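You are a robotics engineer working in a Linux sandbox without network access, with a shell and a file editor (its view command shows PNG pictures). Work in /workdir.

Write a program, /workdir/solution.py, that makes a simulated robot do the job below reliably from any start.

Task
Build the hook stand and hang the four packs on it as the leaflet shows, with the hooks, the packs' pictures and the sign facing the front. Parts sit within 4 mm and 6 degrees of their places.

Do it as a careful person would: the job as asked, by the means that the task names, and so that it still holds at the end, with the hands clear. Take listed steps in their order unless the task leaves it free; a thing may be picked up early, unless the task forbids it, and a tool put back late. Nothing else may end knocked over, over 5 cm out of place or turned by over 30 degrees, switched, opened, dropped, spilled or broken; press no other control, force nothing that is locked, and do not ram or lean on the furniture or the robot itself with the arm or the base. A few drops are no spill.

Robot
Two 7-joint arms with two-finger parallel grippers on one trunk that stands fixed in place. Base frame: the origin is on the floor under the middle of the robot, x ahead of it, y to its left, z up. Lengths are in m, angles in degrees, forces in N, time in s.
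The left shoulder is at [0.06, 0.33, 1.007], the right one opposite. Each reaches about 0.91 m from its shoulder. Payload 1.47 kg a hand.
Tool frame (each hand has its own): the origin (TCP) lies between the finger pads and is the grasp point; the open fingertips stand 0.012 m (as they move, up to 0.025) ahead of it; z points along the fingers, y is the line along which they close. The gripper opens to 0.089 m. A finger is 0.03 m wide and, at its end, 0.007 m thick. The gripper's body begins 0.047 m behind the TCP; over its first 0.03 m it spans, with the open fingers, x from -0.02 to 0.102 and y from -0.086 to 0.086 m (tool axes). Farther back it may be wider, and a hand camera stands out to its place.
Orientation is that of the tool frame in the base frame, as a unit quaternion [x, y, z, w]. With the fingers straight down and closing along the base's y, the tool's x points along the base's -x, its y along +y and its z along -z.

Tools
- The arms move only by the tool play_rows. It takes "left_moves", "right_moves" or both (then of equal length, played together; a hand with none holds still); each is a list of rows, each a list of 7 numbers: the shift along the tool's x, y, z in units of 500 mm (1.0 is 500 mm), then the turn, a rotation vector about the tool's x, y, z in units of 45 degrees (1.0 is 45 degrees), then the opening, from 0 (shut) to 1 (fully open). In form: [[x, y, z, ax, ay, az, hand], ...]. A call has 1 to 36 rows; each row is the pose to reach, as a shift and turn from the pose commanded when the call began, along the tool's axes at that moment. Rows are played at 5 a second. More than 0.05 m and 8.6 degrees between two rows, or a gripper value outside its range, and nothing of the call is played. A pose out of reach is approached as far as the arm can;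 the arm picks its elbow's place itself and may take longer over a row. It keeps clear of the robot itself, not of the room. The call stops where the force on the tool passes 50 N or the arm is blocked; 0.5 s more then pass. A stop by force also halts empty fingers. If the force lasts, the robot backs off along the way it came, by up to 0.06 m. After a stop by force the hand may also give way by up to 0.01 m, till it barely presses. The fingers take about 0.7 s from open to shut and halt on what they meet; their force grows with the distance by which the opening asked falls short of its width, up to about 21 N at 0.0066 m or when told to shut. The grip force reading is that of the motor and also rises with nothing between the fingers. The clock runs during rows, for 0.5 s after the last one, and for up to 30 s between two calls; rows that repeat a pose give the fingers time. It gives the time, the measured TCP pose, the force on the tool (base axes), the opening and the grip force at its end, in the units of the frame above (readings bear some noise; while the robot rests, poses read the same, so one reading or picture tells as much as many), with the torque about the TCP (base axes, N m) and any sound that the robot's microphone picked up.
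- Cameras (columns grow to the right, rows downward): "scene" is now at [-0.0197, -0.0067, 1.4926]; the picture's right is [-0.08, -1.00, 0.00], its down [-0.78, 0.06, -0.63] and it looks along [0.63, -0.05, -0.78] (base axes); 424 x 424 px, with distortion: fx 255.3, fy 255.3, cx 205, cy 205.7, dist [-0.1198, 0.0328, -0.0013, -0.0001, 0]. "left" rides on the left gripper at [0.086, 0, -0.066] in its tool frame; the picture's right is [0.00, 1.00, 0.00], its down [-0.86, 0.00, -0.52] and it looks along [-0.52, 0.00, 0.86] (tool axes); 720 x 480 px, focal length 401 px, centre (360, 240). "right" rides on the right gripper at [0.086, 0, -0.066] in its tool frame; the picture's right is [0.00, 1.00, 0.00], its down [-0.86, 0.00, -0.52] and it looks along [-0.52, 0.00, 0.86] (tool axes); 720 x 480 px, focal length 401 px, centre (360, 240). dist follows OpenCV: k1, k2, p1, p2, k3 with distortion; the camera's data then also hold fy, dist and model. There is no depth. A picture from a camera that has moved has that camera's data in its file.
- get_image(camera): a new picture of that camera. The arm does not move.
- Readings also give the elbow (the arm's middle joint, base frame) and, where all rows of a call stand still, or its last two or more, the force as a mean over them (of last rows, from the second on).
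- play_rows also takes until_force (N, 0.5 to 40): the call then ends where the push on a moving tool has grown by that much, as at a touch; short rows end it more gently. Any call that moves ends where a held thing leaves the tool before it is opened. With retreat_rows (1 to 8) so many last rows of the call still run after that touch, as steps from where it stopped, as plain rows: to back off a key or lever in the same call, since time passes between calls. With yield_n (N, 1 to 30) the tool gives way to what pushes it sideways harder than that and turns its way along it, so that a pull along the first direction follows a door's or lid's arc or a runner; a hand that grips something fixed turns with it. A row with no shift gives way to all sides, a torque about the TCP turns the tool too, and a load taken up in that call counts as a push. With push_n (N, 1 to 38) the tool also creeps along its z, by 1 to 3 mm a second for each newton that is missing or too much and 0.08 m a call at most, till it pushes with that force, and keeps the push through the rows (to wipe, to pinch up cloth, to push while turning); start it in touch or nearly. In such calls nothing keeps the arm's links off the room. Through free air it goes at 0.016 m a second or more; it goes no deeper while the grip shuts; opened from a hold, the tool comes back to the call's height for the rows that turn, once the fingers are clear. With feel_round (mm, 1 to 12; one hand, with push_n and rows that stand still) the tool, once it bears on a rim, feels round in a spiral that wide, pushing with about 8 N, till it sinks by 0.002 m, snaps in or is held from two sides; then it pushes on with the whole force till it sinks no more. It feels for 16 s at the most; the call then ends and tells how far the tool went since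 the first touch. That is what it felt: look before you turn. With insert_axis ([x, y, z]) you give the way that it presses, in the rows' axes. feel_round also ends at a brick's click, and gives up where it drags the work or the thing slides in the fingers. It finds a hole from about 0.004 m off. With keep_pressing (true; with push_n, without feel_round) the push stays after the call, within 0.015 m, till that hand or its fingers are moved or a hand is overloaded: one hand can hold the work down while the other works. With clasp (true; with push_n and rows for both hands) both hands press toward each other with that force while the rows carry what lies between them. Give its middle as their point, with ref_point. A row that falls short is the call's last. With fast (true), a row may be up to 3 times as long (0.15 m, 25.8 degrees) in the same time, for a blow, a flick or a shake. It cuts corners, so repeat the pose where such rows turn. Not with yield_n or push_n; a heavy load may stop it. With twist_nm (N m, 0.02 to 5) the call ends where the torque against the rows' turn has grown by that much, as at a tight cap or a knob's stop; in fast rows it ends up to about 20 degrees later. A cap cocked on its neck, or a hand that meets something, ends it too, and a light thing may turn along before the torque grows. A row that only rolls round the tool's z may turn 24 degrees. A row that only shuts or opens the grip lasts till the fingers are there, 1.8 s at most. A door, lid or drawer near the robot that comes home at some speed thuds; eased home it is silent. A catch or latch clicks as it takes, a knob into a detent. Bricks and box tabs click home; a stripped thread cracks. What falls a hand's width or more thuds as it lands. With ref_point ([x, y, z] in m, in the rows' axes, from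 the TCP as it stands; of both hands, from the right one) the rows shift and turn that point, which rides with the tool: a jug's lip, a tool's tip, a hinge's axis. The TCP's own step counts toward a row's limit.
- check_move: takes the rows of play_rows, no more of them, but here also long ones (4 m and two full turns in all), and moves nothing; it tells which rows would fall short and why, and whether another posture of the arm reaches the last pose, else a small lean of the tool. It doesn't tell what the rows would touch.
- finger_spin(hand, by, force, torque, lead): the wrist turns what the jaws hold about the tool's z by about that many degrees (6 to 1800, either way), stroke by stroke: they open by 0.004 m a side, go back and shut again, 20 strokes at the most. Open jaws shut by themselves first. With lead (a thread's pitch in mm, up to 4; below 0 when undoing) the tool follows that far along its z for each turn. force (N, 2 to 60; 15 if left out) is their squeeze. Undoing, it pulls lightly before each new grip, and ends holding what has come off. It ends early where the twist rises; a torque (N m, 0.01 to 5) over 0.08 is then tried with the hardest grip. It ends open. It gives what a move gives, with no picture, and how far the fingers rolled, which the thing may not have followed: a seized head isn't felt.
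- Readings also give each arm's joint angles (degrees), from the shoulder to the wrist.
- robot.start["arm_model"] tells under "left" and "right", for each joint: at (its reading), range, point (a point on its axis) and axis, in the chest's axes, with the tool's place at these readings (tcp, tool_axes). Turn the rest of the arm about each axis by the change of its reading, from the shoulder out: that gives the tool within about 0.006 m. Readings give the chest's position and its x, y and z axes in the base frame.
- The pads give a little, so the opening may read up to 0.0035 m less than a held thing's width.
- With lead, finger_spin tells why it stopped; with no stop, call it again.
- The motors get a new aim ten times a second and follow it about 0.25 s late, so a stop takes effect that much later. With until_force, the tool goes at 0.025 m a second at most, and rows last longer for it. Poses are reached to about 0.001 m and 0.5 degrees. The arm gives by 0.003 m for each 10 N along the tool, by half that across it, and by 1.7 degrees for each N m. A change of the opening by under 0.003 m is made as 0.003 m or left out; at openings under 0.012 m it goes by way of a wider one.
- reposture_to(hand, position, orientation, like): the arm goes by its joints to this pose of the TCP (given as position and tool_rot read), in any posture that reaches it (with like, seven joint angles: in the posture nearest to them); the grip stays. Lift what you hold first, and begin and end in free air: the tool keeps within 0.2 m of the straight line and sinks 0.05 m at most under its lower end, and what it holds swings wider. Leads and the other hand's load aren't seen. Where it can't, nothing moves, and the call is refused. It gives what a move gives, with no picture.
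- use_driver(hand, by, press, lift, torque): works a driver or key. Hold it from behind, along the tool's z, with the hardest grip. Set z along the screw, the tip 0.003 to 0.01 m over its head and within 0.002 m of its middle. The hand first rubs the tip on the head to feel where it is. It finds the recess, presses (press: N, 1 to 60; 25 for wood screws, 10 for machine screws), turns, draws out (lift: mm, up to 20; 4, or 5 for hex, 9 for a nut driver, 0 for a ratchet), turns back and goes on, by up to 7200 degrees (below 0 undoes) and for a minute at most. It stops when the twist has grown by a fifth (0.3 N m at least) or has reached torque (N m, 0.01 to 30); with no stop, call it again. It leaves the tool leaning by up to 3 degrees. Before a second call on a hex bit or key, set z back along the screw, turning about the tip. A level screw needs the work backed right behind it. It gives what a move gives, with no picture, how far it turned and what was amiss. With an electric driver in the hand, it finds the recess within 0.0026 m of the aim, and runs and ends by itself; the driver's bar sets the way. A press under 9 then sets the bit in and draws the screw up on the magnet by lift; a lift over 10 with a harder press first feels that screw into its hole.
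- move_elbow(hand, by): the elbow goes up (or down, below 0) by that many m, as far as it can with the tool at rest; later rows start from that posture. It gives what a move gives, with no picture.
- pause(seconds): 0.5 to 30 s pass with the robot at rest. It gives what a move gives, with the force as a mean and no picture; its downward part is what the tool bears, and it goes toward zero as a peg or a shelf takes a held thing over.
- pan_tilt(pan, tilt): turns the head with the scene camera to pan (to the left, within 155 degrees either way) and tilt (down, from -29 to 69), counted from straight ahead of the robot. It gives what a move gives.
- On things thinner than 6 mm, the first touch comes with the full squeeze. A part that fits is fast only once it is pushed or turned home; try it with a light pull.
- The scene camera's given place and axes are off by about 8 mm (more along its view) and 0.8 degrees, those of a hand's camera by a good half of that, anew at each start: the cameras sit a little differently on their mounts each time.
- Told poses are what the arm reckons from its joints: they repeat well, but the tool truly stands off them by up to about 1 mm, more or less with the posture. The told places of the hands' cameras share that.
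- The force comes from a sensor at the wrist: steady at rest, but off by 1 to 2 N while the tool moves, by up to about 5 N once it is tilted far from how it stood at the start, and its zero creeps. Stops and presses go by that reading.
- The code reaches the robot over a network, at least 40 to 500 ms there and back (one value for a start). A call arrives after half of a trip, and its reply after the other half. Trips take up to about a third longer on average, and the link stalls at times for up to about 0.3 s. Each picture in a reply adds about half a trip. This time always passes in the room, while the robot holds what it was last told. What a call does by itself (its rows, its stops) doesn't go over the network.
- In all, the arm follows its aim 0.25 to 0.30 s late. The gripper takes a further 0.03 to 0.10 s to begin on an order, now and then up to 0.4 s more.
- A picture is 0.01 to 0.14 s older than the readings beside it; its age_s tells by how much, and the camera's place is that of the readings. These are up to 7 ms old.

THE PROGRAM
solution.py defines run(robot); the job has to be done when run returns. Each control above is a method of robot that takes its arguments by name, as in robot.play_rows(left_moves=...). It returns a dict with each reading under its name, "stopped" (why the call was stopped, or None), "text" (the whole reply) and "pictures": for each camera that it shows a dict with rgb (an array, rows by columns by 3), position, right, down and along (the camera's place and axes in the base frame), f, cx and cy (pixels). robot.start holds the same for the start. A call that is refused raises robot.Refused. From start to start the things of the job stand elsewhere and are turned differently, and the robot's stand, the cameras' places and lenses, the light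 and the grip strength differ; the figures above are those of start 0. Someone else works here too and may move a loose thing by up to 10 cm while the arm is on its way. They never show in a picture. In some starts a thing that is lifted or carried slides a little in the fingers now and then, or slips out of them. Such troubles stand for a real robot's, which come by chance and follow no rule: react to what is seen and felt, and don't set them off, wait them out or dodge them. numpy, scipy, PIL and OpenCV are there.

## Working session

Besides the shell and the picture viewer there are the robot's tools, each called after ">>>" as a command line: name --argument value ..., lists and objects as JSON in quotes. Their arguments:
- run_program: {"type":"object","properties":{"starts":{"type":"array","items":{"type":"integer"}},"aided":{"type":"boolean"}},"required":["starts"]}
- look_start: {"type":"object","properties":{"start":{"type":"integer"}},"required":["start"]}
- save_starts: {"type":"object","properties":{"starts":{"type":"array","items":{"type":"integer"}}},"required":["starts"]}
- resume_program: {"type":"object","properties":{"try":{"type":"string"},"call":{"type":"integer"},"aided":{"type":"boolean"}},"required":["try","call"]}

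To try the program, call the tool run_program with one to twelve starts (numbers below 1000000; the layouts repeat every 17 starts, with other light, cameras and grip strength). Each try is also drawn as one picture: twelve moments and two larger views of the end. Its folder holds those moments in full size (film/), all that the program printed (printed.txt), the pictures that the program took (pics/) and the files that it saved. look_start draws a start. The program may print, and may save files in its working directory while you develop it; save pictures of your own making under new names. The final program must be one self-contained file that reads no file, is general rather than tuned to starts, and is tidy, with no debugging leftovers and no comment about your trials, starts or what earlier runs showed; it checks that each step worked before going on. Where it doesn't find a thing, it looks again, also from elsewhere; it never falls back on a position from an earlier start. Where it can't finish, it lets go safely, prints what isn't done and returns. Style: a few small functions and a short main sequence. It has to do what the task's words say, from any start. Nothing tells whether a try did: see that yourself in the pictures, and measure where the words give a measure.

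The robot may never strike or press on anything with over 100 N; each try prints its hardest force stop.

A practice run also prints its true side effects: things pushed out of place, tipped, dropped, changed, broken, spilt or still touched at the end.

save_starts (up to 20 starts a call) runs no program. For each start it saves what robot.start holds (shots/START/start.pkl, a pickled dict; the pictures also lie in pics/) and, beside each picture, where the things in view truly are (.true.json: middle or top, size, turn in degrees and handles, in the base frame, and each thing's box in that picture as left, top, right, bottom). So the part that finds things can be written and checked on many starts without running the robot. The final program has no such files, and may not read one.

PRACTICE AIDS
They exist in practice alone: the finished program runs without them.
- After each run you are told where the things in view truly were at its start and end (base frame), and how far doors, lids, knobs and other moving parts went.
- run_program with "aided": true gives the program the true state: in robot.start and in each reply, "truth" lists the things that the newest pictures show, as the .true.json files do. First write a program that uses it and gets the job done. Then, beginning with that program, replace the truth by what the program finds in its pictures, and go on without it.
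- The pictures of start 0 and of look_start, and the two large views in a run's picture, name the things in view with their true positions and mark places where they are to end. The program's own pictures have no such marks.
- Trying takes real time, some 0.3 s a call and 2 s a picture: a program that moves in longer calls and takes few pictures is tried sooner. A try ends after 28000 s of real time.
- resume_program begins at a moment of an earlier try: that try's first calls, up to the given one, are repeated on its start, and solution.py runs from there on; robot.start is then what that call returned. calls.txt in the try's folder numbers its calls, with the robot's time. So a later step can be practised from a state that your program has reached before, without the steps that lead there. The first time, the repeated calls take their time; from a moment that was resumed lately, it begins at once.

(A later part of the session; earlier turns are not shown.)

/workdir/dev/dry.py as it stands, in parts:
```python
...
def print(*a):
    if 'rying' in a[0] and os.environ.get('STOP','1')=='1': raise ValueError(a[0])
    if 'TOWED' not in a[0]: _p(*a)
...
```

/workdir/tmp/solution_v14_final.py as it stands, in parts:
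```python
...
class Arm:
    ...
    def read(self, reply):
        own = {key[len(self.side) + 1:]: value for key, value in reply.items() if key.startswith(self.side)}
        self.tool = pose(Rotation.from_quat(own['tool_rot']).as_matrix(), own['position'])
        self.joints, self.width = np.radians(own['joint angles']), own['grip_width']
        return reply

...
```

>>> run_program --starts '[172,173,174,175,176,177,178,179,180,181]'

```text
start 172: the program ran to its end; ended at 1090 s after 584 calls; force stops 0; side effects: none; picture: runs/061_start172/film.png
truly, at the start (base frame, m): stand base middle [0.665, 0.017, 0.765], turned -106.0 degrees; stand post middle [0.748, 0.406, 0.853], turned -66.0 degrees; stand post middle [0.785, 0.324, 0.853], turned -66.0 degrees; cross bar middle [0.523, -0.024, 0.753], turned 91.0 degrees; display hook middle [0.641, 0.387, 0.78], turned -66.0 degrees; display hook middle [0.661, 0.344, 0.78], turned -66.0 degrees; display hook middle [0.68, 0.3, 0.78], turned -66.0 degrees; display hook middle [0.7, 0.256, 0.78], turned -66.0 degrees; hair tie pack middle [0.493, -0.312, 0.788], turned -42.0 degrees; dental floss pack middle [0.776, -0.227, 0.788], turned -76.0 degrees; plaster pack middle [0.543, -0.207, 0.788], turned -134.0 degrees; lip balm pack middle [0.622, -0.29, 0.788], turned -68.0 degrees; offer sign middle [0.446, 0.047, 0.769], turned 80.0 degrees
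truly, at the end (base frame, m): stand base middle [0.584, 0.015, 0.765], turned -106.0 degrees; stand post middle [0.649, 0.137, 0.849], turned -106.0 degrees; stand post middle [0.576, -0.123, 0.849], turned -106.0 degrees; cross bar middle [0.612, 0.007, 0.921], turned 74.0 degrees; display hook middle [0.556, -0.079, 0.919], turned -106.0 degrees; display hook middle [0.574, -0.016, 0.919], turned -106.0 degrees; display hook middle [0.592, 0.048, 0.919], turned -106.0 degrees; display hook middle [0.61, 0.111, 0.919], turned -106.0 degrees; hair tie pack middle [0.603, 0.113, 0.874], turned -106.0 degrees; dental floss pack middle [0.587, 0.049, 0.874], turned -106.0 degrees; plaster pack middle [0.567, -0.015, 0.874], turned -106.0 degrees; lip balm pack middle [0.55, -0.077, 0.874], turned -105.0 degrees; offer sign middle [0.611, 0.008, 0.959], turned -106.0 degrees
Trying again: the right arm was stopped (right hand): the held thing left the tool; the commanded pose is now the measured one.
Trying again: the purple pack does not go home.

start 173: the program ran to its end; ended at 958 s after 539 calls; force stops 0; side effects: none; picture: runs/061_start173/film.png
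truly, at the start (base frame, m): stand base middle [0.671, -0.057, 0.765], turned 94.0 degrees; stand post middle [0.832, 0.27, 0.853], turned -111.0 degrees; stand post middle [0.8, 0.186, 0.853], turned -111.0 degrees; cross bar middle [0.565, 0.0, 0.753], turned -90.0 degrees; display hook middle [0.744, 0.333, 0.78], turned -111.0 degrees; display hook middle [0.727, 0.288, 0.78], turned -111.0 degrees; display hook middle [0.71, 0.243, 0.78], turned -111.0 degrees; display hook middle [0.693, 0.199, 0.78], turned -111.0 degrees; hair tie pack middle [0.491, -0.237, 0.788], turned 62.0 degrees; dental floss pack middle [0.759, -0.309, 0.788], turned -100.0 degrees; plaster pack middle [0.558, -0.195, 0.788], turned -110.0 degrees; offer sign middle [0.484, -0.023, 0.769], turned 81.0 degrees
truly, at the end (base frame, m): stand base middle [0.55, 0.022, 0.765], turned 97.0 degrees; stand post middle [0.537, -0.116, 0.849], turned -83.0 degrees; stand post middle [0.505, 0.152, 0.849], turned -83.0 degrees; cross bar middle [0.522, 0.019, 0.921], turned -83.0 degrees; display hook middle [0.541, 0.119, 0.919], turned 97.0 degrees; display hook middle [0.549, 0.054, 0.919], turned 97.0 degrees; display hook middle [0.556, -0.011, 0.919], turned 97.0 degrees; display hook middle [0.564, -0.077, 0.919], turned 97.0 degrees; hair tie pack middle [0.571, -0.076, 0.874], turned 97.0 degrees; dental floss pack middle [0.56, -0.009, 0.874], turned 97.0 degrees; plaster pack middle [0.555, 0.055, 0.874], turned 97.0 degrees; lip balm pack middle [0.546, 0.119, 0.874], turned 97.0 degrees; offer sign middle [0.523, 0.018, 0.959], turned 97.0 degrees

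start 174: the program ran to its end; ended at 745 s after 466 calls; force stops 0; side effects: none; picture: runs/061_start174/film.png
truly, at the start (base frame, m): stand base middle [0.754, -0.1, 0.765], turned 105.0 degrees; stand post middle [0.572, 0.316, 0.853], turned -90.0 degrees; stand post middle [0.573, 0.226, 0.853], turned -90.0 degrees; cross bar middle [0.544, -0.12, 0.753], turned -78.0 degrees; display hook middle [0.467, 0.342, 0.78], turned -90.0 degrees; display hook middle [0.467, 0.294, 0.78], turned -90.0 degrees; display hook middle [0.467, 0.246, 0.78], turned -90.0 degrees; display hook middle [0.468, 0.198, 0.78], turned -90.0 degrees; hair tie pack middle [0.594, -0.38, 0.788], turned 106.0 degrees; dental floss pack middle [0.613, -0.27, 0.788], turned -97.0 degrees; plaster pack middle [0.543, -0.332, 0.788], turned -69.0 degrees; lip balm pack middle [0.736, -0.363, 0.788], turned -69.0 degrees; offer sign middle [0.379, -0.015, 0.769], turned -94.0 degrees; parts board middle [0.513, 0.27, 0.765], turned -90.0 degrees
truly, at the end (base frame, m): stand base middle [0.561, -0.054, 0.765], turned 103.0 degrees; stand post middle [0.562, -0.192, 0.849], turned -77.0 degrees; stand post middle [0.503, 0.072, 0.849], turned -77.0 degrees; cross bar middle [0.534, -0.06, 0.921], turned -77.0 degrees; display hook middle [0.542, 0.042, 0.919], turned 103.0 degrees; display hook middle [0.556, -0.022, 0.919], turned 103.0 degrees; display hook middle [0.571, -0.086, 0.919], turned 103.0 degrees; display hook middle [0.585, -0.15, 0.919], turned 103.0 degrees; hair tie pack middle [0.592, -0.148, 0.875], turned 102.0 degrees; dental floss pack middle [0.577, -0.084, 0.875], turned 103.0 degrees; plaster pack middle [0.562, -0.021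, 0.875], turned 102.0 degrees; lip balm pack middle [0.547, 0.043, 0.875], turned 103.0 degrees; offer sign middle [0.534, -0.059, 0.959], turned 103.0 degrees

start 175: the program ran to its end; ended at 1142 s after 616 calls; force stops 0; side effects: none; picture: runs/061_start175/film.png
truly, at the start (base frame, m): stand base middle [0.744, -0.132, 0.765], turned 99.0 degrees; stand post middle [0.753, 0.279, 0.853], turned -66.0 degrees; stand post middle [0.791, 0.197, 0.853], turned -66.0 degrees; cross bar middle [0.575, -0.186, 0.753], turned -84.0 degrees; display hook middle [0.646, 0.26, 0.78], turned -66.0 degrees; display hook middle [0.666, 0.216, 0.78], turned -66.0 degrees; display hook middle [0.686, 0.173, 0.78], turned -66.0 degrees; display hook middle [0.706, 0.129, 0.78], turned -66.0 degrees; hair tie pack middle [0.733, -0.489, 0.788], turned -50.0 degrees; dental floss pack middle [0.682, -0.362, 0.788], turned -106.0 degrees; plaster pack middle [0.562, -0.383, 0.788], turned -87.0 degrees; lip balm pack middle [0.791, -0.385, 0.788], turned -105.0 degrees; offer sign middle [0.487, -0.107, 0.769], turned 80.0 degrees
truly, at the end (base frame, m): stand base middle [0.561, -0.102, 0.765], turned 97.0 degrees; stand post middle [0.549, -0.239, 0.849], turned -173.0 degrees; stand post middle [0.515, 0.028, 0.849], turned -83.0 degrees; cross bar middle [0.533, -0.106, 0.921], turned 97.0 degrees; display hook middle [0.551, -0.003, 0.919], turned 97.0 degrees; display hook middle [0.559, -0.069, 0.919], turned 97.0 degrees; display hook middle [0.568, -0.134, 0.919], turned 97.0 degrees; display hook middle [0.576, -0.201, 0.919], turned 97.0 degrees; hair tie pack middle [0.583, -0.199, 0.874], turned 97.0 degrees; dental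 floss pack middle [0.574, -0.133, 0.874], turned 98.0 degrees; plaster pack middle [0.564, -0.069, 0.874], turned 97.0 degrees; lip balm pack middle [0.556, -0.003, 0.874], turned 97.0 degrees; offer sign middle [0.534, -0.105, 0.959], turned 97.0 degrees
Trying again: the cross bar has slipped out of the fingers.
Trying again: no grasp takes the cross bar toward its place.
Trying again: the cross bar has slipped out of the fingers.

start 176: the program ran to its end; ended at 819 s after 537 calls; force stops 0; side effects: none; picture: runs/061_start176/film.png
truly, at the start (base frame, m): stand base middle [0.645, -0.096, 0.765], turned 80.0 degrees; stand post middle [0.526, 0.31, 0.853], turned -64.0 degrees; stand post middle [0.565, 0.229, 0.853], turned -64.0 degrees; cross bar middle [0.511, -0.202, 0.753], turned -87.0 degrees; display hook middle [0.42, 0.289, 0.78], turned -64.0 degrees; display hook middle [0.44, 0.246, 0.78], turned -64.0 degrees; display hook middle [0.461, 0.203, 0.78], turned -64.0 degrees; display hook middle [0.482, 0.159, 0.78], turned -64.0 degrees; hair tie pack middle [0.447, -0.411, 0.788], turned -77.0 degrees; dental floss pack middle [0.589, -0.305, 0.788], turned -130.0 degrees; plaster pack middle [0.537, -0.392, 0.788], turned 158.0 degrees; lip balm pack middle [0.678, -0.365, 0.788], turned -68.0 degrees; offer sign middle [0.394, -0.144, 0.769], turned -101.0 degrees; parts board middle [0.492, 0.244, 0.765], turned -64.0 degrees
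truly, at the end (base frame, m): stand base middle [0.562, -0.067, 0.765], turned 110.0 degrees; stand post middle [0.58, -0.204, 0.849], turned -70.0 degrees; stand post middle [0.489, 0.05, 0.849], turned -70.0 degrees; cross bar middle [0.536, -0.077, 0.921], turned -70.0 degrees; display hook middle [0.531, 0.025, 0.918], turned 110.0 degrees; display hook middle [0.553, -0.037, 0.918], turned 110.0 degrees; display hook middle [0.575, -0.098, 0.918], turned 110.0 degrees; display hook middle [0.598, -0.16, 0.918], turned 110.0 degrees; hair tie pack middle [0.603, -0.159, 0.874], turned 109.0 degrees; dental floss pack middle [0.579, -0.096, 0.874], turned 110.0 degrees; plaster pack middle [0.558, -0.036, 0.874], turned 109.0 degrees; lip balm pack middle [0.536, 0.028, 0.873], turned 110.0 degrees; offer sign middle [0.537, -0.076, 0.959], turned 110.0 degrees
Trying again: the stand is not where it was.

start 177: the program ran to its end; ended at 887 s after 491 calls; force stops 0; side effects: none; picture: runs/061_start177/film.png
truly, at the start (base frame, m): stand base middle [0.673, -0.027, 0.765], turned -145.0 degrees; stand post middle [0.649, 0.325, 0.853], turned -117.0 degrees; stand post middle [0.607, 0.245, 0.853], turned -117.0 degrees; cross bar middle [0.46, -0.124, 0.753], turned -96.0 degrees; display hook middle [0.568, 0.398, 0.78], turned -117.0 degrees; display hook middle [0.546, 0.355, 0.78], turned -117.0 degrees; display hook middle [0.524, 0.313, 0.78], turned -117.0 degrees; display hook middle [0.502, 0.27, 0.78], turned -117.0 degrees; hair tie pack middle [0.531, -0.414, 0.788], turned -143.0 degrees; dental floss pack middle [0.626, -0.219, 0.788], turned -63.0 degrees; plaster pack middle [0.449, -0.35, 0.788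], turned -136.0 degrees; lip balm pack middle [0.716, -0.31, 0.788], turned -93.0 degrees; offer sign middle [0.387, -0.09, 0.769], turned -82.0 degrees; parts board middle [0.575, 0.313, 0.765], turned -117.0 degrees
truly, at the end (base frame, m): stand base middle [0.556, -0.003, 0.765], turned -105.0 degrees; stand post middle [0.62, 0.119, 0.849], turned -105.0 degrees; stand post middle [0.55, -0.141, 0.849], turned -105.0 degrees; cross bar middle [0.584, -0.011, 0.921], turned -105.0 degrees; display hook middle [0.529, -0.098, 0.919], turned -105.0 degrees; display hook middle [0.546, -0.035, 0.919], turned -105.0 degrees; display hook middle [0.563, 0.029, 0.919], turned -105.0 degrees; display hook middle [0.581, 0.093, 0.919], turned -105.0 degrees; hair tie pack middle [0.574, 0.094, 0.875], turned -105.0 degrees; dental floss pack middle [0.557, 0.031, 0.875], turned -105.0 degrees; plaster pack middle [0.539, -0.033, 0.875], turned -105.0 degrees; lip balm pack middle [0.523, -0.095, 0.875], turned -105.0 degrees; offer sign middle [0.584, -0.011, 0.959], turned -105.0 degrees
Trying again: no hand gets at the socket.
Trying again: the stand is not where it was.

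start 178: the program ran to its end; ended at 990 s after 537 calls; force stops 0; side effects: none; picture: runs/061_start178/film.png
truly, at the start (base frame, m): stand base middle [0.741, 0.127, 0.765], turned 77.0 degrees; stand post middle [0.694, 0.453, 0.853], turned -124.0 degrees; stand post middle [0.643, 0.379, 0.853], turned -124.0 degrees; cross bar middle [0.587, 0.093, 0.753], turned 101.0 degrees; display hook middle [0.622, 0.535, 0.78], turned -124.0 degrees; display hook middle [0.595, 0.495, 0.78], turned -124.0 degrees; display hook middle [0.541, 0.416, 0.78], turned -124.0 degrees; hair tie pack middle [0.53, -0.18, 0.788], turned -53.0 degrees; dental floss pack middle [0.661, -0.097, 0.788], turned -97.0 degrees; plaster pack middle [0.59, -0.09, 0.788], turned -109.0 degrees; lip balm pack middle [0.703, -0.298, 0.788], turned 72.0 degrees; offer sign middle [0.505, 0.102, 0.769], turned -91.0 degrees
truly, at the end (base frame, m): stand base middle [0.565, 0.122, 0.765], turned 75.0 degrees; stand post middle [0.502, -0.001, 0.849], turned -105.0 degrees; stand post middle [0.571, 0.26, 0.849], turned -105.0 degrees; cross bar middle [0.537, 0.129, 0.921], turned 75.0 degrees; display hook middle [0.591, 0.216, 0.919], turned 75.0 degrees; display hook middle [0.575, 0.153, 0.919], turned 75.0 degrees; display hook middle [0.558, 0.089, 0.919], turned 75.0 degrees; display hook middle [0.541, 0.025, 0.919], turned 75.0 degrees; hair tie pack middle [0.545, 0.024, 0.874], turned 75.0 degrees; dental floss pack middle [0.563, 0.088, 0.874], turned 75.0 degrees; plaster pack middle [0.58, 0.151, 0.874], turned 75.0 degrees; lip balm pack middle [0.596, 0.214, 0.874], turned 75.0 degrees; offer sign middle [0.538, 0.13, 0.959], turned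 75.0 degrees

start 179: the program ran to its end; ended at 823 s after 452 calls; force stops 0; side effects: none; picture: runs/061_start179/film.png
truly, at the start (base frame, m): stand base middle [0.533, -0.011, 0.765], turned 89.0 degrees; stand post middle [0.561, 0.37, 0.853], turned -109.0 degrees; stand post middle [0.533, 0.285, 0.853], turned -109.0 degrees; cross bar middle [0.774, 0.11, 0.753], turned -66.0 degrees; display hook middle [0.47, 0.429, 0.78], turned -109.0 degrees; display hook middle [0.455, 0.384, 0.78], turned -109.0 degrees; display hook middle [0.44, 0.338, 0.78], turned -109.0 degrees; display hook middle [0.424, 0.293, 0.78], turned -109.0 degrees; hair tie pack middle [0.589, -0.242, 0.788], turned 57.0 degrees; dental floss pack middle [0.674, -0.252, 0.788], turned -48.0 degrees; plaster pack middle [0.42, -0.134, 0.788], turned -21.0 degrees; lip balm pack middle [0.684, -0.191, 0.788], turned -99.0 degrees; offer sign middle [0.366, 0.058, 0.769], turned -88.0 degrees; parts board middle [0.49, 0.346, 0.765], turned -109.0 degrees
truly, at the end (base frame, m): stand base middle [0.533, -0.011, 0.765], turned 89.0 degrees; stand post middle [0.501, -0.146, 0.849], turned -91.0 degrees; stand post middle [0.506, 0.124, 0.849], turned -91.0 degrees; cross bar middle [0.504, -0.011, 0.921], turned -91.0 degrees; display hook middle [0.536, 0.087, 0.919], turned 89.0 degrees; display hook middle [0.535, 0.021, 0.919], turned 89.0 degrees; display hook middle [0.534, -0.045, 0.919], turned 89.0 degrees; display hook middle [0.533, -0.111, 0.919], turned 89.0 degrees; hair tie pack middle [0.54, -0.111, 0.874], turned 89.0 degrees; dental floss pack middle [0.541, -0.046, 0.874], turned 89.0 degrees; plaster pack middle [0.542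, 0.021, 0.874], turned 90.0 degrees; lip balm pack middle [0.542, 0.086, 0.874], turned 89.0 degrees; offer sign middle [0.505, -0.011, 0.959], turned 89.0 degrees; parts board middle [0.489, 0.347, 0.765], turned -108.0 degrees
Trying again: the fingers did not get hold of the cross bar.

start 180: the program ran to its end; ended at 1549 s after 769 calls; force stops 0; side effects: none; picture: runs/061_start180/film.png
truly, at the start (base frame, m): stand base middle [0.684, -0.01, 0.765], turned 126.0 degrees; stand post middle [0.672, 0.454, 0.853], turned -61.0 degrees; stand post middle [0.716, 0.376, 0.853], turned -61.0 degrees; cross bar middle [0.475, 0.053, 0.753], turned -93.0 degrees; display hook middle [0.567, 0.427, 0.78], turned -61.0 degrees; display hook middle [0.591, 0.385, 0.78], turned -61.0 degrees; display hook middle [0.614, 0.343, 0.78], turned -61.0 degrees; display hook middle [0.638, 0.301, 0.78], turned -61.0 degrees; hair tie pack middle [0.399, -0.205, 0.788], turned -49.0 degrees; dental floss pack middle [0.708, -0.246, 0.788], turned -95.0 degrees; plaster pack middle [0.514, -0.214, 0.788], turned -86.0 degrees; lip balm pack middle [0.672, -0.313, 0.788], turned -94.0 degrees; offer sign middle [0.421, 0.078, 0.769], turned -93.0 degrees; parts board middle [0.642, 0.386, 0.765], turned -61.0 degrees
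truly, at the end (base frame, m): stand base middle [0.581, 0.015, 0.765], turned 86.0 degrees; stand post middle [0.543, -0.118, 0.849], turned -94.0 degrees; stand post middle [0.561, 0.151, 0.849], turned -94.0 degrees; cross bar middle [0.553, 0.017, 0.921], turned -94.0 degrees; display hook middle [0.59, 0.114, 0.919], turned 86.0 degrees; display hook middle [0.586, 0.048, 0.919], turned 86.0 degrees; display hook middle [0.581, -0.018, 0.919], turned 86.0 degrees; display hook middle [0.577, -0.084, 0.919], turned 86.0 degrees; hair tie pack middle [0.583, -0.085, 0.874], turned 86.0 degrees; dental floss pack middle [0.588, -0.018, 0.874], turned 86.0 degrees; plaster pack middle [0.59, 0.047, 0.874], turned 86.0 degrees; lip balm pack middle [0.595, 0.113, 0.874], turned 86.0 degrees; offer sign middle [0.554, 0.016, 0.959], turned 86.0 degrees
Trying again: the left arm was stopped (left hand): the held thing left the tool; the commanded pose is now the measured one.
Trying again: the cross bar is not where it was.
Trying again: the green pack has slipped out of the fingers.
Trying again: the sign has slipped out of the fingers.
Trying again: the left arm was stopped (left hand): the held thing left the tool; the commanded pose is now the measured one.

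start 181: the program ran to its end; ended at 588 s after 409 calls; force stops 0; side effects: none; picture: runs/061_start181/film.png
truly, at the start (base frame, m): stand base middle [0.575, -0.044, 0.765], turned -98.0 degrees; stand post middle [0.673, 0.314, 0.853], turned -90.0 degrees; stand post middle [0.674, 0.224, 0.853], turned -90.0 degrees; cross bar middle [0.444, 0.025, 0.753], turned -91.0 degrees; display hook middle [0.568, 0.341, 0.78], turned -90.0 degrees; display hook middle [0.568, 0.293, 0.78], turned -90.0 degrees; display hook middle [0.569, 0.245, 0.78], turned -90.0 degrees; display hook middle [0.569, 0.197, 0.78], turned -90.0 degrees; hair tie pack middle [0.457, -0.39, 0.788], turned -101.0 degrees; dental floss pack middle [0.572, -0.29, 0.788], turned 130.0 degrees; plaster pack middle [0.407, -0.261, 0.788], turned -135.0 degrees; lip balm pack middle [0.635, -0.297, 0.788], turned -83.0 degrees; offer sign middle [0.374, 0.022, 0.769], turned -85.0 degrees; parts board middle [0.614, 0.269, 0.765], turned -90.0 degrees
truly, at the end (base frame, m): stand base middle [0.575, -0.044, 0.765], turned -98.0 degrees; stand post middle [0.622, 0.085, 0.849], turned -98.0 degrees; stand post middle [0.586, -0.182, 0.849], turned -98.0 degrees; cross bar middle [0.604, -0.048, 0.921], turned -98.0 degrees; display hook middle [0.56, -0.142, 0.919], turned -98.0 degrees; display hook middle [0.569, -0.076, 0.919], turned -98.0 degrees; display hook middle [0.578, -0.011, 0.919], turned -98.0 degrees; display hook middle [0.587, 0.055, 0.919], turned -98.0 degrees; hair tie pack middle [0.583, 0.055, 0.874], turned -98.0 degrees; dental floss pack middle [0.571, -0.01, 0.874], turned -98.0 degrees; plaster pack middle [0.564, -0.075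, 0.874], turned -98.0 degrees; lip balm pack middle [0.555, -0.141, 0.874], turned -97.0 degrees; offer sign middle [0.603, -0.049, 0.959], turned -98.0 degrees
```

```bash
cd /workdir && cmp solution.py tmp/solution_v14_final.py && echo "solution.py is the build of runs 060 and 061"; cat > tmp/m.py <<'E'
import numpy as np
# true end positions (mm) as the replies gave them: base x y | posts | bar | hooks | packs (red green yellow purple) | sign
D={172:"584 15 765;649 137 849;576 -123 849;612 7 921;556 -79 919;574 -16 919;592 48 919;610 111 919;603 113 874;587 49 874;567 -15 874;550 -77 874;611 8 959;-106",
173:"550 22 765;537 -116 849;505 152 849;522 19 921;541 119 919;549 54 919;556 -11 919;564 -77 919;571 -76 874;560 -9 874;555 55 874;546 119 874;523 18 959;97",
174:"561 -54 765;562 -192 849;503 72 849;534 -60 921;542 42 919;556 -22 919;571 -86 919;585 -150 919;592 -148 875;577 -84 875;562 -21 875;547 43 875;534 -59 959;103",
175:"561 -102 765;549 -239 849;515 28 849;533 -106 921;551 -3 919;559 -69 919;568 -134 919;576 -201 919;583 -199 874;574 -133 874;564 -69 874;556 -3 874;534 -105 959;97",
176:"562 -67 765;580 -204 849;489 50 849;536 -77 921;531 25 918;553 -37 918;575 -98 918;598 -160 918;603 -159 874;579 -96 874;558 -36 874;536 28 873;537 -76 959;110",
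177:"556 -3 765;620 119 849;550 -141 849;584 -11 921;529 -98 919;546 -35 919;563 29 919;581 93 919;574 94 875;557 31 875;539 -33 875;523 -95 875;584 -11 959;-105",
178:"565 122 765;502 -1 849;571 260 849;537 129 921;591 216 919;575 153 919;558 89 919;541 25 919;545 24 874;563 88 874;580 151 874;596 214 874;538 130 959;75",
179:"533 -11 765;501 -146 849;506 124 849;504 -11 921;536 87 919;535 21 919;534 -45 919;533 -111 919;540 -111 874;541 -46 874;542 21 874;542 86 874;505 -11 959;89",
180:"581 15 765;543 -118 849;561 151 849;553 17 921;590 114 919;586 48 919;581 -18 919;577 -84 919;583 -85 874;588 -18 874;590 47 874;595 113 874;554 16 959;86",
181:"575 -44 765;622 85 849;586 -182 849;604 -48 921;560 -142 919;569 -76 919;578 -11 919;587 55 919;583 55 874;571 -10 874;564 -75 874;555 -141 874;603 -49 959;-98"}
S=(-99,-33,33,99)
for k,s in D.items():
    *r,yaw=s.split(';'); P=np.array([x.split() for x in r],float); a=np.radians(float(yaw))
    d=P[1]-P[2]; d*=np.sign(d@[np.cos(a),np.sin(a),0]); d/=np.linalg.norm(d)
    L=(P-[*P[0,:2],740])@np.array([d,[-d[1],d[0],0],[0,0,1]]).T
    e=lambda rows,w:max(min(np.linalg.norm(L[i]-x) for i in rows) for x in w)
    print(k,'post %.1f bar %.1f hook %.1f pack %.1f sign %.1f'%(e((1,2),[(x,30,109) for x in(135,-135)]),e((3,),[(0,30,181)]),e(range(4,8),[(x,-.5,180.5) for x in S]),max(e((8+i,),[(x,-8,136)]) for i,x in enumerate(S)),e((12,),[(0,30,219)])))
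E
python3 tmp/m.py; grep -c 'slipped\|left the tool' runs/06[01]_*/printed.txt | grep -v ':0'; grep -l 'Stopped\|may not be clear' runs/06[01]_*/printed.txt
```

```text
solution.py is the build of runs 060 and 061
172 post 0.4 bar 0.9 hook 2.1 pack 2.7 sign 2.2
173 post 0.9 bar 1.9 hook 3.0 pack 3.0 sign 2.8
174 post 1.1 bar 2.3 hook 2.8 pack 2.1 sign 2.8
175 post 1.0 bar 1.8 hook 2.9 pack 2.5 sign 2.9
176 post 0.8 bar 2.2 hook 3.4 pack 3.4 sign 3.4
177 post 0.6 bar 1.0 hook 1.9 pack 1.9 sign 1.0
178 post 0.5 bar 1.2 hook 2.2 pack 3.3 sign 2.0
179 post 0.8 bar 1.1 hook 2.2 pack 2.8 sign 2.1
180 post 1.2 bar 1.9 hook 2.7 pack 2.4 sign 3.1
181 post 1.1 bar 0.7 hook 2.0 pack 3.4 sign 2.0
runs/060_start169/printed.txt:1
runs/060_start171/printed.txt:3
runs/061_start172/printed.txt:1
runs/061_start175/printed.txt:2
runs/061_start180/printed.txt:4
```

View /workdir/runs/061_start180/film.png

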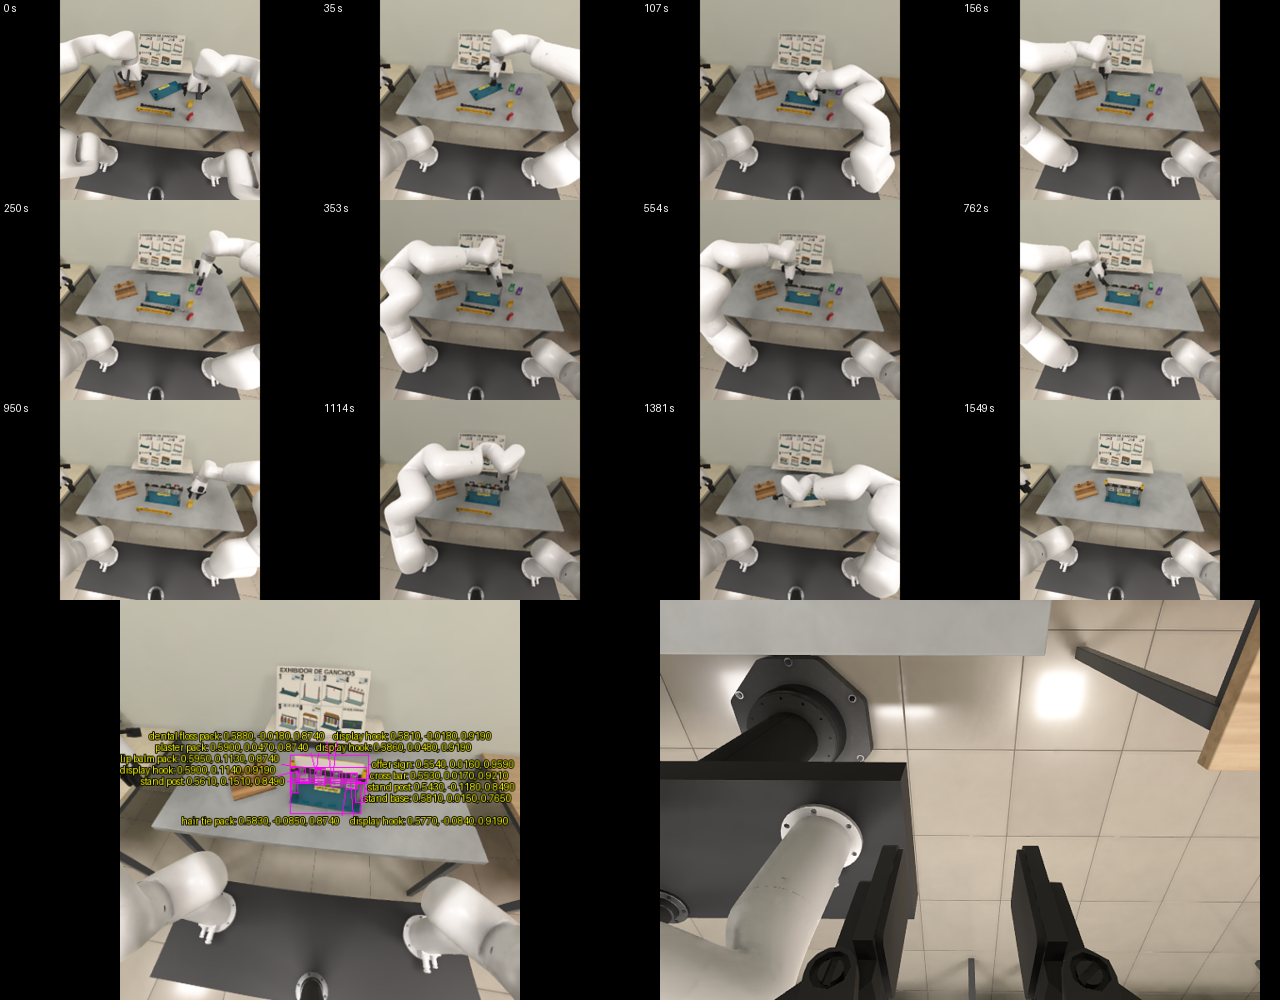

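```bash
cd /workdir && cmp solution.py tmp/solution_v14_final.py && echo same && python -c "import ast;ast.parse(open('solution.py').read());print('parses')" && wc -l solution.py && grep -nE "open\(|imread|np\.load|pickle|truth|imwrite" solution.py | head; ls -d runs/* | tail -24
```

```text
same
parses
1842 solution.py
runs/059_start158
runs/059_start159
runs/060_start160
runs/060_start161
runs/060_start162
runs/060_start163
runs/060_start164
runs/060_start165
runs/060_start166
runs/060_start167
runs/060_start168
runs/060_start169
runs/060_start170
runs/060_start171
runs/061_start172
runs/061_start173
runs/061_start174
runs/061_start175
runs/061_start176
runs/061_start177
runs/061_start178
runs/061_start179
runs/061_start180
runs/061_start181
```

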